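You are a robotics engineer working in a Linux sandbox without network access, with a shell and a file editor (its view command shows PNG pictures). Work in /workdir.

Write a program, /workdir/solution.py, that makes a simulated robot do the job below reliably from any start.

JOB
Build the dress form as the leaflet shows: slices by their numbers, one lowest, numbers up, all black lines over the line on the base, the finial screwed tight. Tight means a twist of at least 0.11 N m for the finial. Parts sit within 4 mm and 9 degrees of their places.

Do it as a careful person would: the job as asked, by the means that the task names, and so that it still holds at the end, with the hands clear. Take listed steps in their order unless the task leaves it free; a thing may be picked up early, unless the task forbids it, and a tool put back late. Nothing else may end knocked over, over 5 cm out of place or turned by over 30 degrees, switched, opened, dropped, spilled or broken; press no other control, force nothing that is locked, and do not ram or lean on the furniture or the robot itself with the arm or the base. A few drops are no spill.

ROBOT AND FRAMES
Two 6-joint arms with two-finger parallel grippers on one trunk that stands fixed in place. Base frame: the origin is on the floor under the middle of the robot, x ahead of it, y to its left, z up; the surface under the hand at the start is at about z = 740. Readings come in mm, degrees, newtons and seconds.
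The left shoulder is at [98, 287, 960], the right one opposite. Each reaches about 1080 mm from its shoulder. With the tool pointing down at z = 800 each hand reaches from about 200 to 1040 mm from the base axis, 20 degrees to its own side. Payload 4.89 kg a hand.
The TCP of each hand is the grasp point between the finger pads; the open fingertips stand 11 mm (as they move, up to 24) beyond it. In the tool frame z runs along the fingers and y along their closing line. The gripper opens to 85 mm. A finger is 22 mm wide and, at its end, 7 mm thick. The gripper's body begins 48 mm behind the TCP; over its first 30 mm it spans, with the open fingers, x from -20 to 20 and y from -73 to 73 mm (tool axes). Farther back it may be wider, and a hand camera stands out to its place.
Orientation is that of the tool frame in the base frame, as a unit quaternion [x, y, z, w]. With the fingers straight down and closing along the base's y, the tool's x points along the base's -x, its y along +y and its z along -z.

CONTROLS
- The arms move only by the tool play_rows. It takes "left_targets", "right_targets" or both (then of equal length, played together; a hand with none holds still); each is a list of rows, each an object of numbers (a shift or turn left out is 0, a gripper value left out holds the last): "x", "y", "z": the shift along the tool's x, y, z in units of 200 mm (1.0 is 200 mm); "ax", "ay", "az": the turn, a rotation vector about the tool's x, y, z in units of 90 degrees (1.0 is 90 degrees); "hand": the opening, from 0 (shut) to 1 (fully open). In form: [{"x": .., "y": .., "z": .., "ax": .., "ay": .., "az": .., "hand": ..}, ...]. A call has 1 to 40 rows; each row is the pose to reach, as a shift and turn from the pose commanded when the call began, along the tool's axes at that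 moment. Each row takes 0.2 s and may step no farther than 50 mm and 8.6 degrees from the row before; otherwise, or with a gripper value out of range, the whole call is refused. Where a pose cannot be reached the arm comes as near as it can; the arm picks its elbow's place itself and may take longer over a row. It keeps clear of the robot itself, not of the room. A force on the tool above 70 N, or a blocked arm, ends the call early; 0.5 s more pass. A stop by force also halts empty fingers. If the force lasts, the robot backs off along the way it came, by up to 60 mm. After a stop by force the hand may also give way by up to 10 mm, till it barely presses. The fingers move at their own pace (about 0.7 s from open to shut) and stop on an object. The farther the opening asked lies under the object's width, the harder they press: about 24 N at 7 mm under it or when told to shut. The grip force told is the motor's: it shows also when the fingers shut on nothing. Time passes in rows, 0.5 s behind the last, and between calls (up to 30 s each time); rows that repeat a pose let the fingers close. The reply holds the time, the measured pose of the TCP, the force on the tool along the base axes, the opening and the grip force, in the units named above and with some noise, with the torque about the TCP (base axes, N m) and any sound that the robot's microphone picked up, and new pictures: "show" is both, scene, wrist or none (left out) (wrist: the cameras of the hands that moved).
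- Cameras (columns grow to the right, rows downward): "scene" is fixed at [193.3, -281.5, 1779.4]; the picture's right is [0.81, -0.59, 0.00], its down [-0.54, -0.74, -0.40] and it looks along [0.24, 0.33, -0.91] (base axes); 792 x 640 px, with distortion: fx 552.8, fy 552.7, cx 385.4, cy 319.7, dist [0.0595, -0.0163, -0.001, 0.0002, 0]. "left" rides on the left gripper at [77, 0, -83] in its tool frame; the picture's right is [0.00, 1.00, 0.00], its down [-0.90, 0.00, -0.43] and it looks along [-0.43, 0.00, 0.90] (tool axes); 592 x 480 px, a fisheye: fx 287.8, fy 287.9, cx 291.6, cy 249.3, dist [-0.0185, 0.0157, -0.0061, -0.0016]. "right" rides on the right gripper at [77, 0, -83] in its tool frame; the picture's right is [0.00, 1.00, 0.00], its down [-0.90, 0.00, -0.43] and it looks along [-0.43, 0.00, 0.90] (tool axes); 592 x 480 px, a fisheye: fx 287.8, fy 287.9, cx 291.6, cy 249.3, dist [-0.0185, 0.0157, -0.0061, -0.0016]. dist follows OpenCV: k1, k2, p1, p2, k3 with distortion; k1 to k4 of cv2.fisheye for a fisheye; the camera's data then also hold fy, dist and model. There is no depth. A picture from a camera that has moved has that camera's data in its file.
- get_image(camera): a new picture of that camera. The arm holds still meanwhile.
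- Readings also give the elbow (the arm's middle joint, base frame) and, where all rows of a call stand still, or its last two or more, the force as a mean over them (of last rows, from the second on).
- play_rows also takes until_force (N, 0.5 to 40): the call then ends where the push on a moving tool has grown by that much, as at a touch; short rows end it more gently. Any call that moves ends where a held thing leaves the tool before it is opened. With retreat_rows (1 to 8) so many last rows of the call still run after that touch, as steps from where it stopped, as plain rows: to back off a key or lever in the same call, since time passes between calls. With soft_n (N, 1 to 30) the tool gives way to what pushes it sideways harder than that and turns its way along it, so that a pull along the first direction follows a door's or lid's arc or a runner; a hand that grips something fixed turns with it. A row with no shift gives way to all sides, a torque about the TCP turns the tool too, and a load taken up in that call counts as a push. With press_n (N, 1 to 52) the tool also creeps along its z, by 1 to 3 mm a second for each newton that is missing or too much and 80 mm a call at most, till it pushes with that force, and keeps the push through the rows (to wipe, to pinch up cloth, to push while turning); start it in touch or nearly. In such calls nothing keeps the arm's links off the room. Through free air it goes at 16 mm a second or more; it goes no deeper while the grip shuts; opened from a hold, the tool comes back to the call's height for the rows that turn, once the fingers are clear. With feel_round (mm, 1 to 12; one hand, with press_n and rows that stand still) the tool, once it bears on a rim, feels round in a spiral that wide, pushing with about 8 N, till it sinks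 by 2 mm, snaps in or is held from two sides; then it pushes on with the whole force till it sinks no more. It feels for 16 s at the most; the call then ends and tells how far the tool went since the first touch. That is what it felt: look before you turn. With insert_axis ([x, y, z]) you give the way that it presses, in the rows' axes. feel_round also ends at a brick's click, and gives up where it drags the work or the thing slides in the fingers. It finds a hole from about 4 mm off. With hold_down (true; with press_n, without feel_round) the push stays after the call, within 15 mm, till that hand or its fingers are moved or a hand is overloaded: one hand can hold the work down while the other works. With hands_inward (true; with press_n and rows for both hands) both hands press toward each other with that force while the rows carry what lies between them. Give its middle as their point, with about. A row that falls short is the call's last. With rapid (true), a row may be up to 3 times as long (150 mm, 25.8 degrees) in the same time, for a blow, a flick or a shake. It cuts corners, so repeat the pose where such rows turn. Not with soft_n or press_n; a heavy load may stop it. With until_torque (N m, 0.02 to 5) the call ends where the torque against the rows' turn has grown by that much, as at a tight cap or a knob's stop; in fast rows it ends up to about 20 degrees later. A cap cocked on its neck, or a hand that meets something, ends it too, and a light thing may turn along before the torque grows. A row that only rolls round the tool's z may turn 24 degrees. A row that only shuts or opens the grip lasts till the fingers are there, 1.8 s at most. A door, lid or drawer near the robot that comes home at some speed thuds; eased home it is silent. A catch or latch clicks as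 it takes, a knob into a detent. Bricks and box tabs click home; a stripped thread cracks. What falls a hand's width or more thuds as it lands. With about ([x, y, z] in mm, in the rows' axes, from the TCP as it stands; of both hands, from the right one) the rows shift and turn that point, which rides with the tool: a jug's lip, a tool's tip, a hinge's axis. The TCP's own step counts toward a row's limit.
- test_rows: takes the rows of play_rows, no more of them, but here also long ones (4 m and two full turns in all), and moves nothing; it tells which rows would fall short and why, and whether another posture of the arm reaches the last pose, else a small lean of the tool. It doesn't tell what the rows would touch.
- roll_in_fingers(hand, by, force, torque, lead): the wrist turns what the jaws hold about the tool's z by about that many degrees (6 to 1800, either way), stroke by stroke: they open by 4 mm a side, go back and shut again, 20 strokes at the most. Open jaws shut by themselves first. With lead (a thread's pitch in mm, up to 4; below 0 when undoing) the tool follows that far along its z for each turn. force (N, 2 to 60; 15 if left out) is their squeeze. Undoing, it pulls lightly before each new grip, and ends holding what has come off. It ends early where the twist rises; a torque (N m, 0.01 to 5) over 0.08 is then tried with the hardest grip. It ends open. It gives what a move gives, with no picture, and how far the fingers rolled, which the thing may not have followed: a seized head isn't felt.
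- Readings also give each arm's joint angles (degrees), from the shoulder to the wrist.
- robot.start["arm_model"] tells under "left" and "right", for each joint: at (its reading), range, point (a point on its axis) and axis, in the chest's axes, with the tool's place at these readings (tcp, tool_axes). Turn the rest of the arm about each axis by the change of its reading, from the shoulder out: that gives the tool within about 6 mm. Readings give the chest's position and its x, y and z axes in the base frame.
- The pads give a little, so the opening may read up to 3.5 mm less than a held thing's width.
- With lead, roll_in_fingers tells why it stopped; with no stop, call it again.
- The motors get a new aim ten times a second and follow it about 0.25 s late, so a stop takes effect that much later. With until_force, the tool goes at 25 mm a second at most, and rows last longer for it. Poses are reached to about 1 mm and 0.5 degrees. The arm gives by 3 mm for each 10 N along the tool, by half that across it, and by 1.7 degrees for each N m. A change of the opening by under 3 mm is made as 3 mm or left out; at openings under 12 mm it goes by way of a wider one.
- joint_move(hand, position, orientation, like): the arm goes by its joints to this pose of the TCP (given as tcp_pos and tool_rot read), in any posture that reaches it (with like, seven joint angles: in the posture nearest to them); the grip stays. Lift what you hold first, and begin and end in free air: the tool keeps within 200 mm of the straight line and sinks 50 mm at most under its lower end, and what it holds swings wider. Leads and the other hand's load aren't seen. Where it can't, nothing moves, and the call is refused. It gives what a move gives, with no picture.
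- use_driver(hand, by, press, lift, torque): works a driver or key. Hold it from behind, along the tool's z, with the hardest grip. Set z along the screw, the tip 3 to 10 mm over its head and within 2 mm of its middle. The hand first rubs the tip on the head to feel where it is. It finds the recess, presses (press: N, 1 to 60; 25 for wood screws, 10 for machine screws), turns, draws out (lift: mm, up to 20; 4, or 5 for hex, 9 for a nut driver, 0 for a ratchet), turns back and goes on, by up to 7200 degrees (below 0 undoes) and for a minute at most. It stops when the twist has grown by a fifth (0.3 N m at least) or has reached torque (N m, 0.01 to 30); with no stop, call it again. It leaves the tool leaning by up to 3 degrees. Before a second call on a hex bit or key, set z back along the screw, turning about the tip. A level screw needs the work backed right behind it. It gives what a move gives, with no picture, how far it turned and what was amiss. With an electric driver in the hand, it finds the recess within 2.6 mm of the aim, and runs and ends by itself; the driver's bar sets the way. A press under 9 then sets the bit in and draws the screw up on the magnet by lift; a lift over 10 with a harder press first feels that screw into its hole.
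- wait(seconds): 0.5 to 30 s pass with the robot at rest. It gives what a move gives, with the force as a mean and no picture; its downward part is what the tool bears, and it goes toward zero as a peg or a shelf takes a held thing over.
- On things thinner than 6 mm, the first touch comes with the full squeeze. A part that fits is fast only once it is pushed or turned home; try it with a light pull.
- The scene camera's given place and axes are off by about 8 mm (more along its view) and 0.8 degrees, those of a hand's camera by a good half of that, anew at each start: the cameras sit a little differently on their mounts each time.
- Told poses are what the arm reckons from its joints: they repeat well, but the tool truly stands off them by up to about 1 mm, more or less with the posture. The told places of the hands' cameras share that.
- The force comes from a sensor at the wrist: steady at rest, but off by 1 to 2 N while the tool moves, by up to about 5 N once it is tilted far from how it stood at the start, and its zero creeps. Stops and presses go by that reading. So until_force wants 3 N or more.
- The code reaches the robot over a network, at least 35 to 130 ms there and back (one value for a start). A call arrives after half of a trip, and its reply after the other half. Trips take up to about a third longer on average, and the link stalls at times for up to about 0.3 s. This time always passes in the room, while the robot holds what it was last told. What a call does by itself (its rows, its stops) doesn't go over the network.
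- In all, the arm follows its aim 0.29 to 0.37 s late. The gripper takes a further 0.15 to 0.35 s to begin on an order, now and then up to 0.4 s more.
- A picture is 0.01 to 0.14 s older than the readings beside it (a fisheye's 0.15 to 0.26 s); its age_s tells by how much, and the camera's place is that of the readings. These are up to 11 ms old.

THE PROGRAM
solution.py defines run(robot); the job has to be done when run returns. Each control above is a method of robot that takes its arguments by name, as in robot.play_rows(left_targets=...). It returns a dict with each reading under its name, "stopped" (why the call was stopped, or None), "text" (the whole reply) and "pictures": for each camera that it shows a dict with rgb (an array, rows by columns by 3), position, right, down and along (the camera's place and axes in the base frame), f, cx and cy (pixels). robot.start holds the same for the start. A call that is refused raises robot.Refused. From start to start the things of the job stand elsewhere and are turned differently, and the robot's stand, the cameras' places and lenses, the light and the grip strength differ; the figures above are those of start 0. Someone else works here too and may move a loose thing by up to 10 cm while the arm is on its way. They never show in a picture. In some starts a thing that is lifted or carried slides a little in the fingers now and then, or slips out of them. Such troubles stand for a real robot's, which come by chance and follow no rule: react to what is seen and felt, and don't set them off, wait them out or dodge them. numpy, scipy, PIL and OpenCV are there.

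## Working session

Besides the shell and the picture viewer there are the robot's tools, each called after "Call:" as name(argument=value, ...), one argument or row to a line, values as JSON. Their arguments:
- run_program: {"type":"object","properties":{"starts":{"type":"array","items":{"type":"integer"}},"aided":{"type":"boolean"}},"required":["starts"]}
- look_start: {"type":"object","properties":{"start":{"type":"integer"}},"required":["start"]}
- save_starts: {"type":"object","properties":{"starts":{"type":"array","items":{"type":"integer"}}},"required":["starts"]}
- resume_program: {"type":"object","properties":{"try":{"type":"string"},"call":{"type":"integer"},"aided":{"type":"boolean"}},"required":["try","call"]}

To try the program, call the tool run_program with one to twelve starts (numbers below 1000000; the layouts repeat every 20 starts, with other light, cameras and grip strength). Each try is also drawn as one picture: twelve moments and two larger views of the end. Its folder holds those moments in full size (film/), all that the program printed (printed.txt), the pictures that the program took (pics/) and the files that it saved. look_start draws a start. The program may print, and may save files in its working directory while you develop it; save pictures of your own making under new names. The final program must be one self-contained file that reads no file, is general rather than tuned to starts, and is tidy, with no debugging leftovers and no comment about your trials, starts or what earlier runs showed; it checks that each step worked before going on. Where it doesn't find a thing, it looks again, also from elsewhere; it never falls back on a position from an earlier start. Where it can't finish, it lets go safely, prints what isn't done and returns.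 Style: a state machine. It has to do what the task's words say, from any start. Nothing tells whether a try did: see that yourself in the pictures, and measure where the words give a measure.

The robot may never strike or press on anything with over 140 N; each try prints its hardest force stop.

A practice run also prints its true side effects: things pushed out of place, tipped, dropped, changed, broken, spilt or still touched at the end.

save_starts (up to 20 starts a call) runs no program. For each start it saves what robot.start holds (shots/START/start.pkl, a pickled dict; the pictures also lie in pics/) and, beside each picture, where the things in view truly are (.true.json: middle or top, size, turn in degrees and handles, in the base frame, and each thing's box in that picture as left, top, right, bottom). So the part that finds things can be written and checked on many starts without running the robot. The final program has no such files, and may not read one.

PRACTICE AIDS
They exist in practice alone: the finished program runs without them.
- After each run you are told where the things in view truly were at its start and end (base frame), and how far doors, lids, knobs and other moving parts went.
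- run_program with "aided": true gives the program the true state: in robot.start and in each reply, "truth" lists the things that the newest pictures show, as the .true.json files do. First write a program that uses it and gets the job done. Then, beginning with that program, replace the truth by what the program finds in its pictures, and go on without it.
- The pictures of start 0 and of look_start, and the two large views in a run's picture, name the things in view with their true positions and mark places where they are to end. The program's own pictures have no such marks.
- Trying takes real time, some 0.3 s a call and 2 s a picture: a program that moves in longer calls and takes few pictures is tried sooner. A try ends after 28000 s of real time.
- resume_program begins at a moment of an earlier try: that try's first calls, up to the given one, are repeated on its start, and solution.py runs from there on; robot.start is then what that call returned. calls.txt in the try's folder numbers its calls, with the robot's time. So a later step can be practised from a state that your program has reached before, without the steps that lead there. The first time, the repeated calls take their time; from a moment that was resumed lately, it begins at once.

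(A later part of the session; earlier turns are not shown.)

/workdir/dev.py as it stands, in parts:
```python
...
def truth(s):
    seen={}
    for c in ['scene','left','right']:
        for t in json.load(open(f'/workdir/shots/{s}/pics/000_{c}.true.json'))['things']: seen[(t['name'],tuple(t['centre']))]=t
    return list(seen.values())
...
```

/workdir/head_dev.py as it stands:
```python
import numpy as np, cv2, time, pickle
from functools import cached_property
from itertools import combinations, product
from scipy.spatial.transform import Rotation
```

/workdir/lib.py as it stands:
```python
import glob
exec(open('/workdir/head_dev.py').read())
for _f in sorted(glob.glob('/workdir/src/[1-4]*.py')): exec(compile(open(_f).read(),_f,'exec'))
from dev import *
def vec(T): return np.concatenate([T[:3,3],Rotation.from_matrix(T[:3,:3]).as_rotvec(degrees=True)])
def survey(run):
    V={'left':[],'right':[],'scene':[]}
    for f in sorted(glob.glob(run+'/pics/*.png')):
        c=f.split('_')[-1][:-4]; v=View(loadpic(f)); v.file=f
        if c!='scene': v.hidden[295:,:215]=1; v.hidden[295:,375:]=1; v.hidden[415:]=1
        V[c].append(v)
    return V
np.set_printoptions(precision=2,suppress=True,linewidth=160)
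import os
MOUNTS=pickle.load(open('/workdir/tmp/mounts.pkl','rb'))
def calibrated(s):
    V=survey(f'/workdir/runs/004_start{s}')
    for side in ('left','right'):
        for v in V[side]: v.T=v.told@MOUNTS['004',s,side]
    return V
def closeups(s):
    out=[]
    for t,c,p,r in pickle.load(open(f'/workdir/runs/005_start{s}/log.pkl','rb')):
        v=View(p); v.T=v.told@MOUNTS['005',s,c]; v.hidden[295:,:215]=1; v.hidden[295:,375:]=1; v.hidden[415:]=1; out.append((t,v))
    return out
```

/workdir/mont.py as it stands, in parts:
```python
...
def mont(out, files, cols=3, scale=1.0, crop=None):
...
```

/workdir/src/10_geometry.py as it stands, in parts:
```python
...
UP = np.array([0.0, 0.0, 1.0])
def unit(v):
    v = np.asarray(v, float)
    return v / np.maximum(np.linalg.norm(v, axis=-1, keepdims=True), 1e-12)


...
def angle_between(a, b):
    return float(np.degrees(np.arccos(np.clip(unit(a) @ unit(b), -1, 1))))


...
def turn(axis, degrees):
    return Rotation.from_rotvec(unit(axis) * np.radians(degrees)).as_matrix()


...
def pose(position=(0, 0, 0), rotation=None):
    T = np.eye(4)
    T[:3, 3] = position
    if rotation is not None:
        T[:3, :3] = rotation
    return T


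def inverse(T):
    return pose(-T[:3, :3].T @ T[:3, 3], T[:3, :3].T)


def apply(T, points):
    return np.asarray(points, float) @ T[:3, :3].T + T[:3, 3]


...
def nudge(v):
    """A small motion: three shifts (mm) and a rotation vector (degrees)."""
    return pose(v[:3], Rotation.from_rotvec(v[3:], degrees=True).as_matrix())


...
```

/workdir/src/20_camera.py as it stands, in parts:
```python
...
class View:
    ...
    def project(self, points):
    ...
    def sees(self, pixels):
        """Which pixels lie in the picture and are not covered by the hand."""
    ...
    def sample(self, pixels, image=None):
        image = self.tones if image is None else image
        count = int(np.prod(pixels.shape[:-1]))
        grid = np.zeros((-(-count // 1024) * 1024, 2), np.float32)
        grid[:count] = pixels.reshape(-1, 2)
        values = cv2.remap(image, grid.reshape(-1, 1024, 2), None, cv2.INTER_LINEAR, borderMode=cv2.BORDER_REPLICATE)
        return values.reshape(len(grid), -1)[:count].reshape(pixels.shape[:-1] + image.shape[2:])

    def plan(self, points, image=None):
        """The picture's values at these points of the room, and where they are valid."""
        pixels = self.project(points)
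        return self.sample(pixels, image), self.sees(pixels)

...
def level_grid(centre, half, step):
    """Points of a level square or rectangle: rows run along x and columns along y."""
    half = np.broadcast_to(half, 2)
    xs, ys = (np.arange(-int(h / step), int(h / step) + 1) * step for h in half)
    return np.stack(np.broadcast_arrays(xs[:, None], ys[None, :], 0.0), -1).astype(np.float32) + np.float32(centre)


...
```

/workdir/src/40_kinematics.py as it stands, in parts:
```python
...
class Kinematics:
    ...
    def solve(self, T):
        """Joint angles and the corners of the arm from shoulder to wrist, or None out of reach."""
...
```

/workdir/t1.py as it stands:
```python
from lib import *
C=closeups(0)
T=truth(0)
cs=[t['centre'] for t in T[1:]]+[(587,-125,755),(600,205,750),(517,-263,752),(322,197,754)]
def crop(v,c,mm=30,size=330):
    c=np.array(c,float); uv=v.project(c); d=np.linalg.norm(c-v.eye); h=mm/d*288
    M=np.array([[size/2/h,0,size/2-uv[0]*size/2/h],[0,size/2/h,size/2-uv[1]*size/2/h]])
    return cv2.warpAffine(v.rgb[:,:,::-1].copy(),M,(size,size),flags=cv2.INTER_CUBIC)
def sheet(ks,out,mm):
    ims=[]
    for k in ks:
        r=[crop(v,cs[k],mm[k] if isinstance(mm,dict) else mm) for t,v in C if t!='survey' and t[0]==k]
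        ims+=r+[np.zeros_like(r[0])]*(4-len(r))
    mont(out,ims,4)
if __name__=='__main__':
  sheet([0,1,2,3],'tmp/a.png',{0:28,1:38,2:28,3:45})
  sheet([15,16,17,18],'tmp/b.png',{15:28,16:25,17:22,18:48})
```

View /workdir/tmp/a.png

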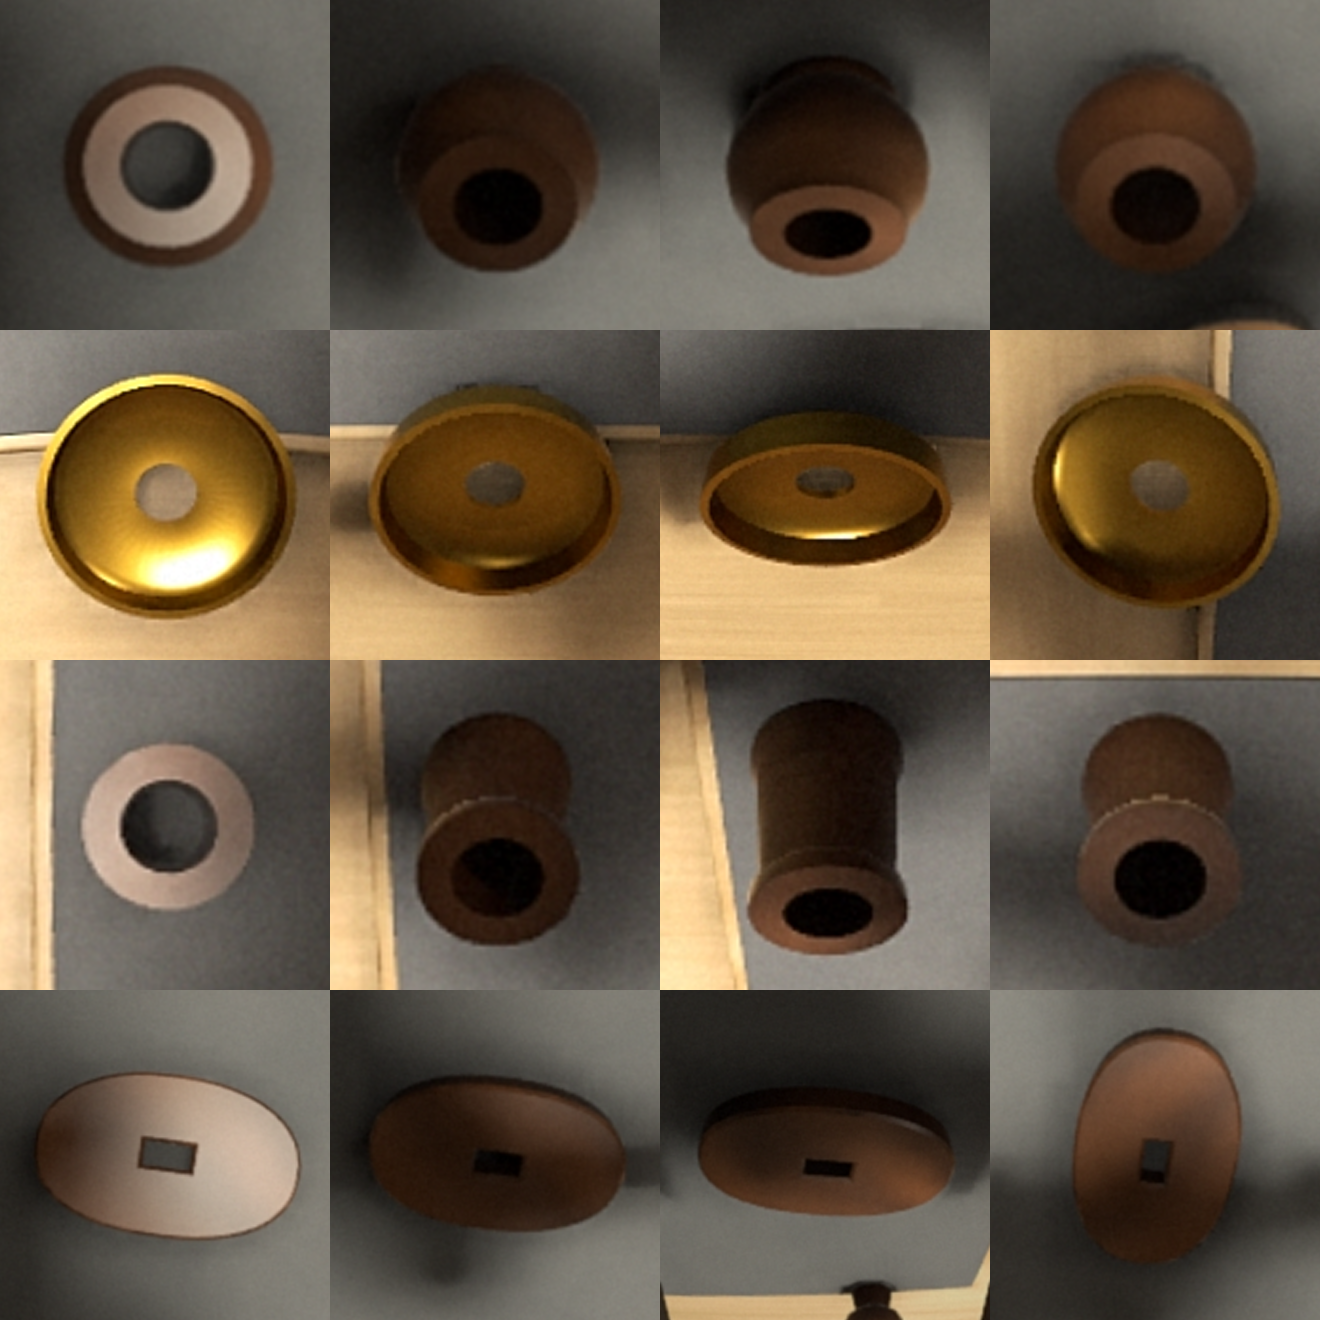

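View /workdir/tmp/b.png

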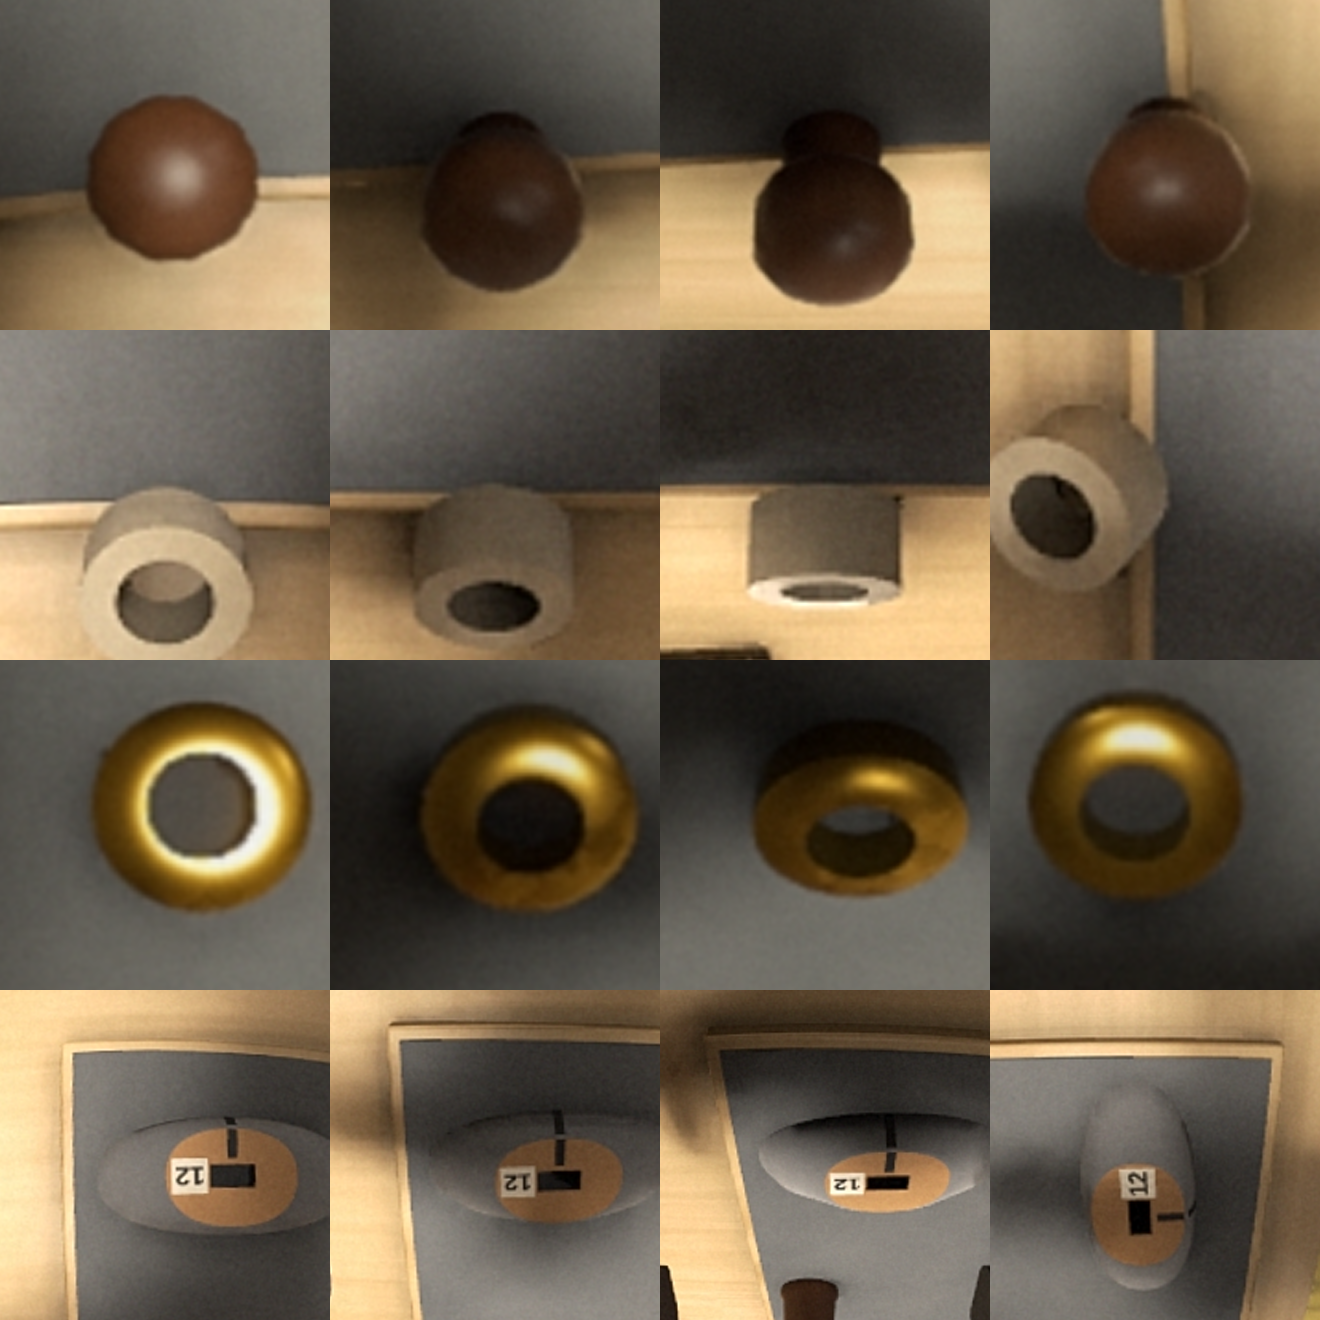

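```bash
cd /workdir && cat > t2.py <<'E'
from t1 import *
sheet([4,6,8,11,14],'tmp/a.png',48)
C2=closeups(20)
ims=[]
for t,v in C2:
    if t=='rod': ims.append(crop(v,[508,43,1003],22)); print(v.eye-[508,43,1010])
for t,v in C2:
    if t=='base': ims.append(crop(v,[508,43,755],75))
mont('tmp/b.png',ims,4)
E
python3 t2.py
```

```text
[-61.65  -1.33 119.29]
[-83.93  -0.26  71.12]
[  0.53 -61.85 119.71]
[  0.94 -90.3   63.9 ]
[-52.25 -63.98  51.48]
[-10.5   54.03 139.62]
[-15.1   77.83 139.82]
```

View /workdir/tmp/a.png

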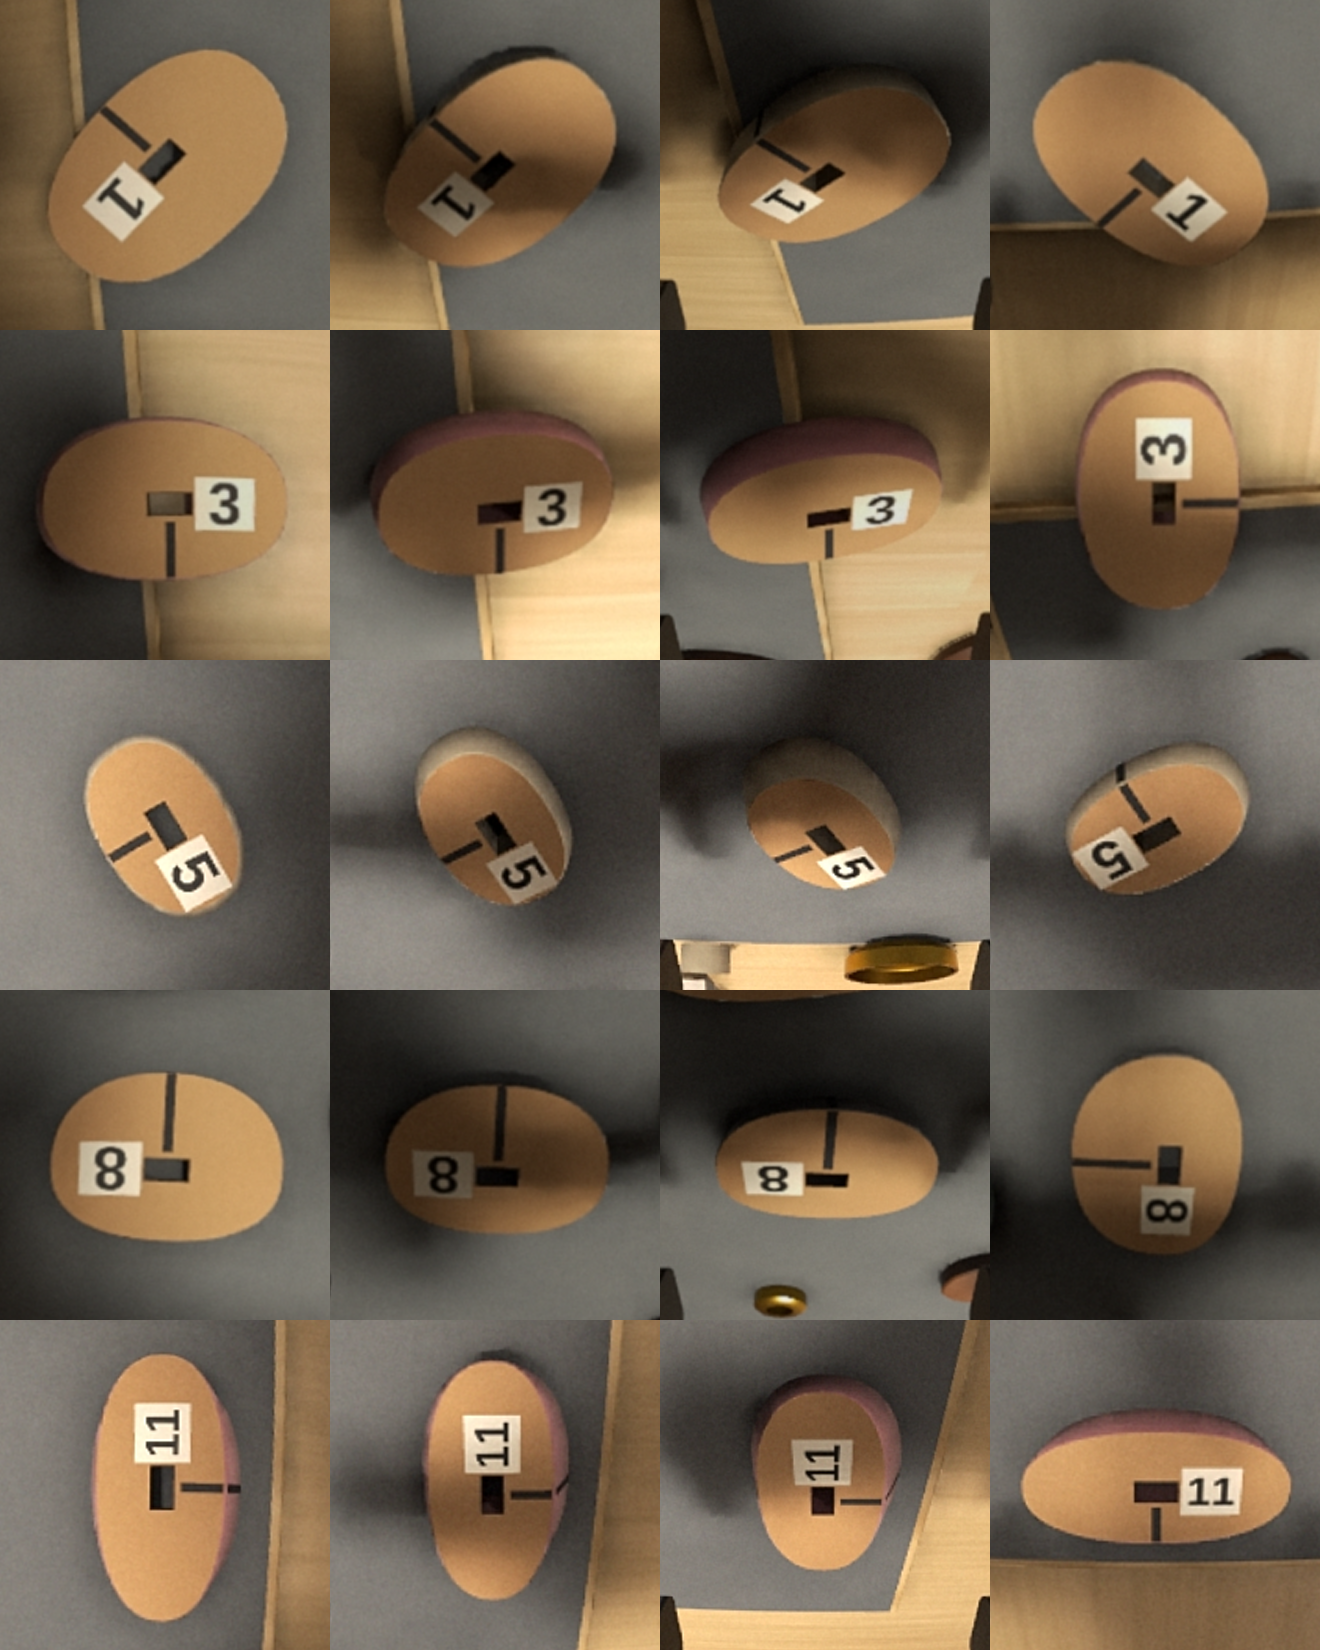

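View /workdir/tmp/b.png

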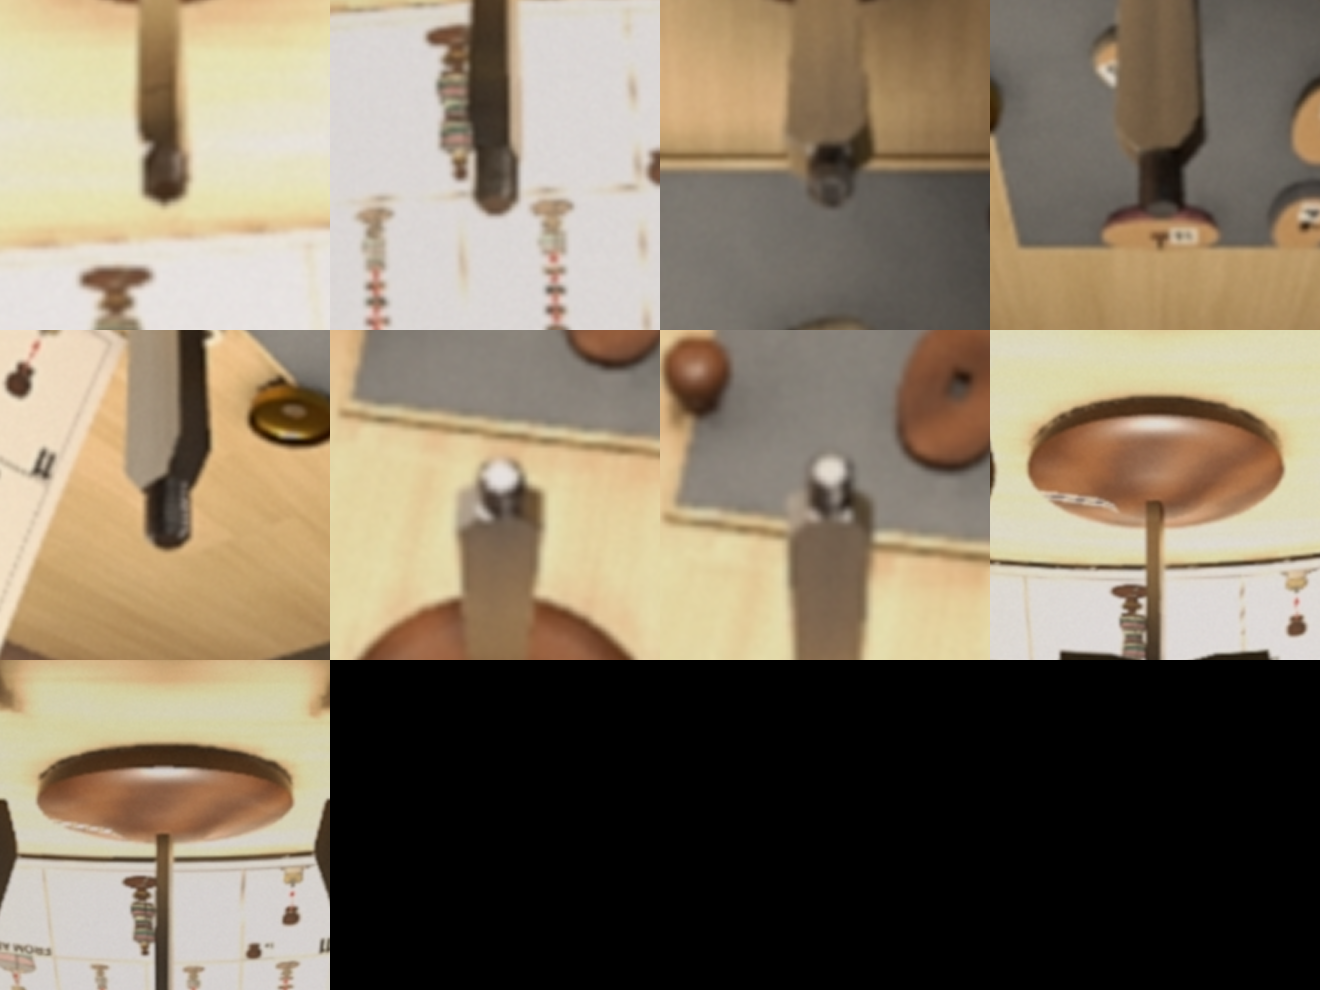

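```bash
cd /workdir && cat > t3.py <<'E'
from lib import *
import sys
def fused(V,b,z,step=1.0,half=(230,500),off=0):
    grid=level_grid([b[0]-40,b[1],z],half,step)
    S=[];W=[]
    for v in V['left'][1:]+V['right'][1:]:
        rgb,ok=v.plan(grid,v.rgb)
        d=v.eye-grid; n=np.linalg.norm(d,axis=-1)
        w=ok*(d[...,2]/n)**4/(n/300)**4
        S.append(rgb);W.append(w)
    S=np.array(S);W=np.array(W)
    best=W.argmax(0)
    im=np.take_along_axis(S,best[None,...,None],0)[0]
    return im[::-1,::-1,::-1]
ims=[]
for s in map(int,sys.argv[1:]):
    V=calibrated(s); b=truth(s)[0]['centre']
    ims.append(fused(V,b,758,1.0))
mont('tmp/a.png',ims,2)
E
python3 t3.py 1 3 8 10 11 14 15 16
```

```text
(no output)
```

View /workdir/tmp/a.png

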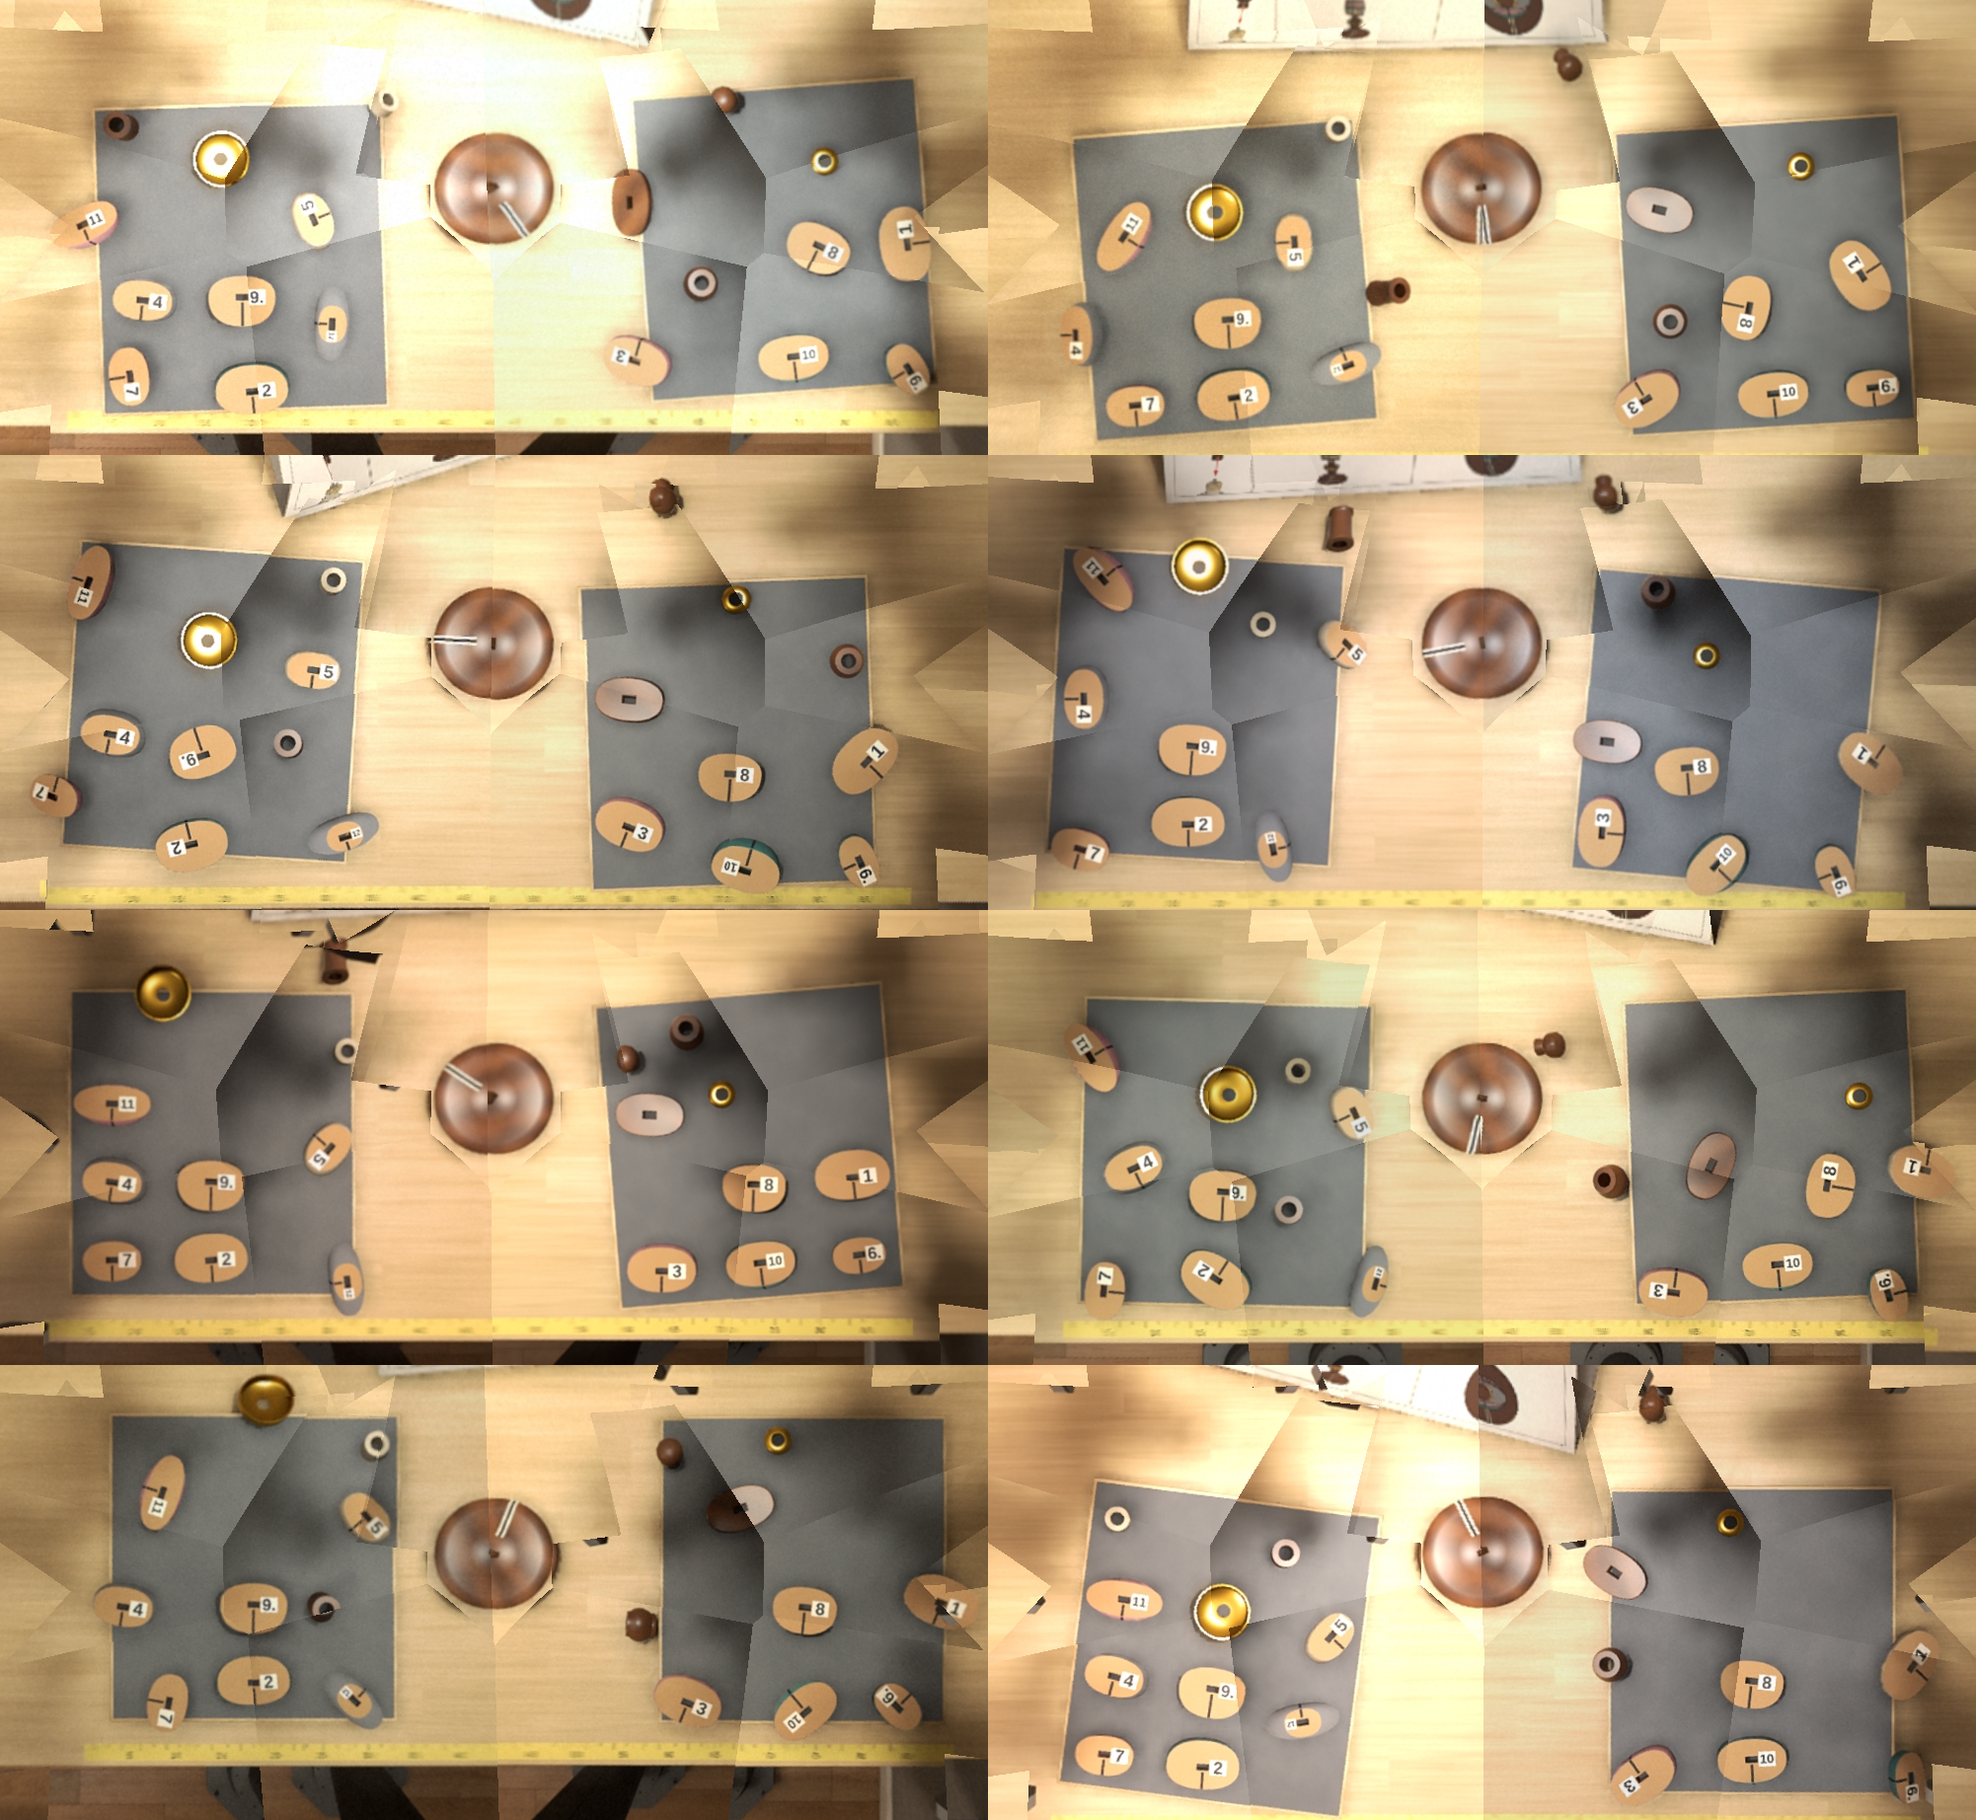

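```bash
cd /workdir && cat > src/30_shapes.py <<'E'
# ----------------------------------------------------------------------------- shapes and their fit to pictures

def circle_mark(radius, z, facing=1):
    """Edge points (place, tangent, inside's brightness, facing) of a circle on a flat face."""
    count = max(16, int(2 * radius))
    a = np.arange(count) * 2 * np.pi / count
    step = 2 * np.pi * radius / count
    return [(radius * c, radius * s, z, -s * step, c * step, 0, 0, facing) for c, s in zip(np.cos(a), np.sin(a))]


def box_mark(x0, x1, y0, y1, z, shade, sides=(0, 1, 2, 3), facing=1):
    """Edge points of a rectangle on a flat face; shade tells whether it is lighter (1) or darker (-1)."""
    corners = np.array([[x0, y0, z], [x1, y0, z], [x1, y1, z], [x0, y1, z], [x0, y0, z]])
    points = []
    for side in sides:
        start, run = corners[side], corners[side + 1] - corners[side]
        count = max(2, int(np.linalg.norm(run) / 2))
        points += [(*(start + run * (k + 1) / (count + 1)), *(run / count), shade, facing) for k in range(count)]
    return points


class Shape:
    """A thing in its own frame: the origin is the lower end of its hole and z runs up the hole.

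    Its wall is lofted through rings (height, half length, half width, shift along y, squareness).
    """

    def __init__(self, rings, marks=()):
        self.rings = np.array([ring if len(ring) == 5 else (*ring, ring[1], 0, 2) for ring in rings], float)
        self.marks = np.array(marks, float).reshape(-1, 8)
        self.height = self.rings[-1, 0]
        self.radius = self.rings[:, 1].max()
        z, a, b, shift, power = self.rings.T[:, :, None]
        angles = np.arange(48) * np.pi / 24
        scale = (np.abs(np.cos(angles)) ** power + np.abs(np.sin(angles)) ** power) ** (-1 / power)
        self.wall = np.stack([a * np.cos(angles) * scale, shift + b * np.sin(angles) * scale, z + 0 * scale], -1)
        self.around = (np.roll(self.wall, -1, 1) - np.roll(self.wall, 1, 1)) / 2
        self.rise = np.diff(self.wall, axis=0)
        lid = np.broadcast_to(UP, (1, 48, 3))
        self.normals = np.concatenate([-lid, unit(np.cross(self.around[1:] + self.around[:-1], self.rise)), lid])
        self.sharp = (self.normals[1:] * self.normals[:-1]).sum(-1) < 0.6
        self.middle = np.array([0, 0, self.height / 2])

    def contains(self, points, margin=0.0):
        z = points[..., 2]
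        a, b, shift, power = (np.interp(z, self.rings[:, 0], column) for column in self.rings.T[1:])
        size = (np.abs(points[..., 0] / np.maximum(a + margin, 0.1)) ** power
                + np.abs((points[..., 1] - shift) / np.maximum(b + margin, 0.1)) ** power)
        return (size < 1) & (z > self.rings[0, 0] - margin) & (z < self.height + margin)

    def edges(self, eye):
        """Outline, creases and marks seen from the eye: places, tangents as long as their share, and shades."""
        facing = (self.normals * (eye - np.concatenate([self.wall[:1], self.wall]))).sum(-1)
        below, above = facing[:-1] > 0, facing[1:] > 0
        shown = (below != above) | (below & above & self.sharp)
        points, tangents = [self.wall[shown]], [self.around[shown]]
        here, beside = facing[1:-1], np.roll(facing[1:-1], -1, 1)
        for band, k in zip(*np.nonzero((here > 0) != (beside > 0))):
            share = here[band, k] / (here[band, k] - beside[band, k])
            foot, head = self.wall[band:band + 2, k] * (1 - share) + self.wall[band:band + 2, (k + 1) % 48] * share
            count = int(np.clip(np.linalg.norm(head - foot) / 2, 1, 40))
            points.append(foot + (head - foot) * (np.arange(count)[:, None] + 0.5) / count)
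            tangents.append(np.tile((head - foot) / count, (count, 1)))
        points, tangents = np.concatenate(points), np.concatenate(tangents)
        sight = points[:, None] + unit(eye - points)[:, None] * np.arange(1.5, 45, 2.5)[:, None]
        clear = ~self.contains(sight, -0.3).any(1)
        marks = self.marks[(unit(eye - self.marks[:, :3])[:, 2] * self.marks[:, 7]) > 0.25]
        return (np.concatenate([points[clear], marks[:, :3]]), np.concatenate([tangents[clear], marks[:, 3:6]]),
                np.concatenate([np.zeros(clear.sum()), marks[:, 6]]))


def trace(shape, T, view, reach):
    """Search across each edge of the shape, up to reach mm, for the picture's edge.

    Each row holds: place, direction of search, offset found (mm), its clarity (0 to 1), pixel size, length in pixels.
    """
    points, tangents, shades = shape.edges(apply(inverse(T), view.eye))
    points, tangents = apply(T, points), tangents @ T[:3, :3].T
    pixel = np.linalg.norm(points - view.eye, axis=1) / view.focal[0]
    across = np.cross(tangents, unit(points - view.eye))
    length = np.linalg.norm(across, axis=1) / pixel
    span = max(2, int(round(reach / pixel.mean()))) if len(points) else 2
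    steps = np.arange(-span - 2, span + 3)
    pixels = view.project(points[:, None] + (unit(across) * pixel[:, None])[:, None] * steps[:, None])
    seen = view.sees(pixels[:, span:span + 5:2]).all(1)
    if seen.sum() < 4:
        return np.zeros((0, 10))
    points, across, shades, pixel, length, pixels = (a[seen] for a in (points, across, shades, pixel, length, pixels))
    tones = view.sample(pixels)
    rgb = np.exp(tones)
    slope = np.linalg.norm(rgb[:, 2:] - rgb[:, :-2], axis=2)
    change = tones[:, 3:-1] - tones[:, 1:-3]
    light = change.mean(2)
    contrast = np.hypot(light, 2.5 * change.std(2))
    before, peak, after = slope[:, :-2], slope[:, 1:-1], slope[:, 2:]
    clarity = contrast / (contrast + 0.12) * (contrast > 0.03)
    clarity *= (peak >= before) & (peak > after) & (shades[:, None] * light >= 0) & view.sees(pixels[:, 2:-2])
    best = (clarity * np.exp(-0.7 * (steps[2:-2] / span) ** 2)).argmax(1)
    before, peak, after, clarity = (a[np.arange(len(best)), best] for a in (before, peak, after, clarity))
    offset = best - span + np.clip((after - before) / (2 * (2 * peak - before - after) + 1e-6), -0.5, 0.5)
    return np.column_stack([points, unit(across), offset * pixel, clarity, pixel, length])


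def support(rows):
    """How much of the searched outline lies on clear edges (0 to 1)."""
    offset, clarity, pixel, length = rows[:, 6:].T
    return float((clarity * np.exp(-(offset / (0.25 + 0.7 * pixel)) ** 2)) @ length / (length.sum() + 20))


def fit(shape, T, views, reaches=(5, 3, 1.5, 1, 1), spread=(20, 20, 20, 20, 20, 20), pivot=None):
    """Move a shape's pose until its edges lie on those of the pictures; returns the pose and its support.

    Spread says how far the pose is expected to move: along and about the base axes, in mm and degrees.
    """
    pivot = shape.middle if pivot is None else pivot
    stiffness, moved = np.array(spread, float) ** -2.0, np.zeros(6)
    for reach in reaches:
        rows = np.concatenate([trace(shape, T, view, reach) for view in views] + [np.zeros((0, 10))])
        centre = apply(T, pivot)
        offset, clarity, pixel, length = rows[:, 6:].T
        slopes = np.column_stack([rows[:, 3:6], np.cross(rows[:, :3] - centre, rows[:, 3:6]) * np.pi / 180])
        v = np.zeros(6)
        for tolerance in (reach, reach / 2, reach / 4, reach / 4):
            weight = clarity ** 2 * np.minimum(length, 8) / (4 * pixel) ** 2
            weight = weight / (1 + ((offset - slopes @ v) / (tolerance + 0.5 * pixel)) ** 2) ** 2
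            v = np.linalg.solve(slopes.T @ (weight[:, None] * slopes) + np.diag(stiffness),
                                slopes.T @ (weight * offset) - stiffness * moved)
        moved += v
        T = pose(centre) @ nudge(v) @ pose(-centre) @ T
    return T, support(np.concatenate([trace(shape, T, view, 1) for view in views] + [np.zeros((0, 10))]))


E
cat >> lib.py <<'E'
def overlay(v,things,c,mm=30,size=330,dots=True):
    c=np.array(c,float); uv=v.project(c); d=np.linalg.norm(c-v.eye); h=mm/d*v.focal[0]; k=size/2/h
    M=np.array([[k,0,size/2-uv[0]*k],[0,k,size/2-uv[1]*k]])
    rgb=v.rgb[:,:,::-1].copy(); rgb[v.hidden>0,2]=np.maximum(rgb[v.hidden>0,2],90)
    im=cv2.warpAffine(rgb,M,(size,size),flags=cv2.INTER_CUBIC)
    im=(255*(im/255.)**0.7).astype(np.uint8)
    for sh,T in things:
        P=apply(T,sh.edges(apply(inverse(T),v.eye))[0])
        for p in (v.project(P)-uv)*k+size/2: cv2.circle(im,(int(p[0]*16),int(p[1]*16)),16,(0,255,0),-1,cv2.LINE_AA,4)
    return im
def tilt(T): return angle_between(T[:3,2],UP)
E
cat > meas.py <<'E'
from lib import *
from scipy.optimize import least_squares
from scipy.spatial import cKDTree
def refine(make,p0,inst,rounds=4,sig=1.0,reach=(2,1.5,1,1,1,1)):
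    """inst: list of [T,views]; alternate pose fits and joint ICP on shape parameters"""
    p=np.array(p0,float); sig=np.broadcast_to(sig,len(p))
    for r in range(rounds):
        sh=make(p); A=[];B=[];n=len(p)+6*len(inst)
        shs=[make(p+0.05*e) for e in np.eye(len(p))]
        for k,I in enumerate(inst):
            I[0],s=fit(sh,I[0],I[1],(2,1,1) if r else (5,3,2,1))
            T=I[0]
            for v in I[1]:
                rows=trace(sh,T,v,reach[r])
                if not len(rows): continue
                off,cl,px,ln=rows[:,6:].T
                J=np.zeros((len(rows),n)); c=apply(T,sh.middle)
                J[:,len(p)+6*k:len(p)+6*k+6]=np.column_stack([rows[:,3:6],np.cross(rows[:,:3]-c,rows[:,3:6])*np.pi/180])
                for j,s2 in enumerate(shs):
                    P,t,_=s2.edges(apply(inverse(T),v.eye)); P=apply(T,P)
                    d,i=cKDTree(P).query(rows[:,:3])
                    J[:,j]=np.where(d<0.2,((P[i]-rows[:,:3])*rows[:,3:6]).sum(1)/0.05,0)
                w=np.sqrt(cl**2*np.minimum(ln,8)/(2*px)**2/(1+(off/(reach[r]/3+0.5*px))**2)**2)
                A.append(J*w[:,None]);B.append(off*w)
        A=np.concatenate(A);B=np.concatenate(B); st=np.concatenate([sig**-2.,np.full(6*len(inst),1e-2)])
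        rhs=A.T@B; rhs[:len(p)]-=(p-p0)/sig**2
        x=np.linalg.solve(A.T@A+np.diag(st),rhs); p=p+x[:len(p)]
        for k,I in enumerate(inst):
            c=apply(I[0],sh.middle); I[0]=pose(c)@nudge(x[len(p)+6*k:][:6])@pose(-c)@I[0]
    sh=make(p); S=[]
    for I in inst: I[0],s=fit(sh,I[0],I[1],(1,1)); S.append(s)
    return p,sh,S
C=closeups(0); TR=truth(0)
def views(k): return [v for t,v in C if t!='survey' and t[0]==k]
E
cat > m1.py <<'E'
from meas import *
ims=[]
def go(k,make,p0,T,mm,sig=1.5):
    I=[T,views(k)]; p,sh,S=refine(make,p0,[I],5,sig)
    print(k,p,np.round(S,2),I[0][:3,3],round(tilt(I[0]),1))
    ims.extend(overlay(v,[(sh,I[0])],apply(I[0],sh.middle),mm) for v in I[1][1:3])
def holes(r,h): return circle_mark(r,h)+circle_mark(r,0,-1)
go(0,lambda p:Shape([(0,p[0]),(p[1],p[0]),(p[1]+.1,p[2]),(p[7]*.25,p[3]),(p[7]*.375,p[9]),(p[7]*.5,p[4]),(p[7]*.625,p[9]),(p[7]*.75,p[3]),(p[7]-p[1]-.1,p[2]),(p[7]-p[1],p[5]),(p[7],p[5])],holes(p[6],p[7])),[13,2,12.5,15.8,17.4,13,7,28,0,17],pose([383,-166,748]),26)
go(1,lambda p:Shape([(0,p[0]),(p[1],p[2]),(p[3],p[4])],circle_mark(p[5],p[3])+circle_mark(p[6],p[7])),[26,2,28.4,12,28.4,26.4,7,2.5],pose([617,302,745],turn([0,1,0],12)),36)
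go(2,lambda p:Shape([(0,p[0]),(p[1],p[0]),(p[1]+2,p[2]),(p[3]/2,p[7]),(p[3]-p[8]-2,p[4]),(p[3]-p[8],p[5]),(p[3],p[5])],holes(p[6],p[3])),[14,3,12.5,35,11,12.5,7,11.7,3],pose([425,190,748]),26)
go(3,lambda p:Shape([(0,p[0],p[1],p[2],p[3]),(p[4],p[5],p[6],p[7],p[3])],box_mark(-p[8],p[8],-p[9],p[9],p[4],0)),[35,22,0,2.3,9,35,22,0,6.5,3.7],pose([492,-144,748],turn(UP,82)),42)
def fin(p): return Shape([(0,p[0]),(p[1]-np.sqrt(p[2]**2-p[3]**2),p[3])]+[(p[1]+p[2]*np.sin(a),p[2]*np.cos(a)) for a in np.radians(np.arange(-37.5,85,15))])
go(15,fin,[8,20,13,8],pose([587,-125,748]),26)
go(16,lambda p:Shape([(0,p[0]),(p[1],p[2])],holes(p[3],p[1])),[12,14,12,7],pose([606,206,744],turn([0,1,0],22)),22)
go(17,lambda p:Shape([(0,p[0]),(p[1],p[2])],holes(p[3],p[1])),[14,8,14,7],pose([515,-258,748]),22)
mont('tmp/a.png',ims,4)
E
time python3 m1.py
```

```text
0 [13.53  0.27 12.45 15.29 17.15 12.49  6.97 26.88  0.   16.51] [0.64] [ 382.98 -165.7   749.4 ] 0.3
1 [26.45  2.52 27.56 11.61 28.43 26.38  7.    2.57] [0.65] [615.8  302.05 745.01] 12.2
2 [13.93  2.52 12.84 34.64 10.7  12.53  7.04 11.63  3.68] [0.65] [424.65 190.33 748.45] 0.5
3 [34.42 21.53 -0.17  2.34  7.39 34.58 21.56  0.01  6.34  3.43] [0.62] [ 491.68 -143.29  749.57] 0.6
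15 [ 8.78 18.36 12.99  8.36] [0.62] [ 588.86 -123.97  748.36] 0.8
16 [11.63 13.43 11.92  7.12] [0.29] [603.71 204.97 748.46] 26.4
17 [13.28  8.6  13.8   7.06] [0.62] [ 513.87 -258.39  747.91] 5.0
real	0m2.531s
user	0m2.171s
sys	0m0.281s
```

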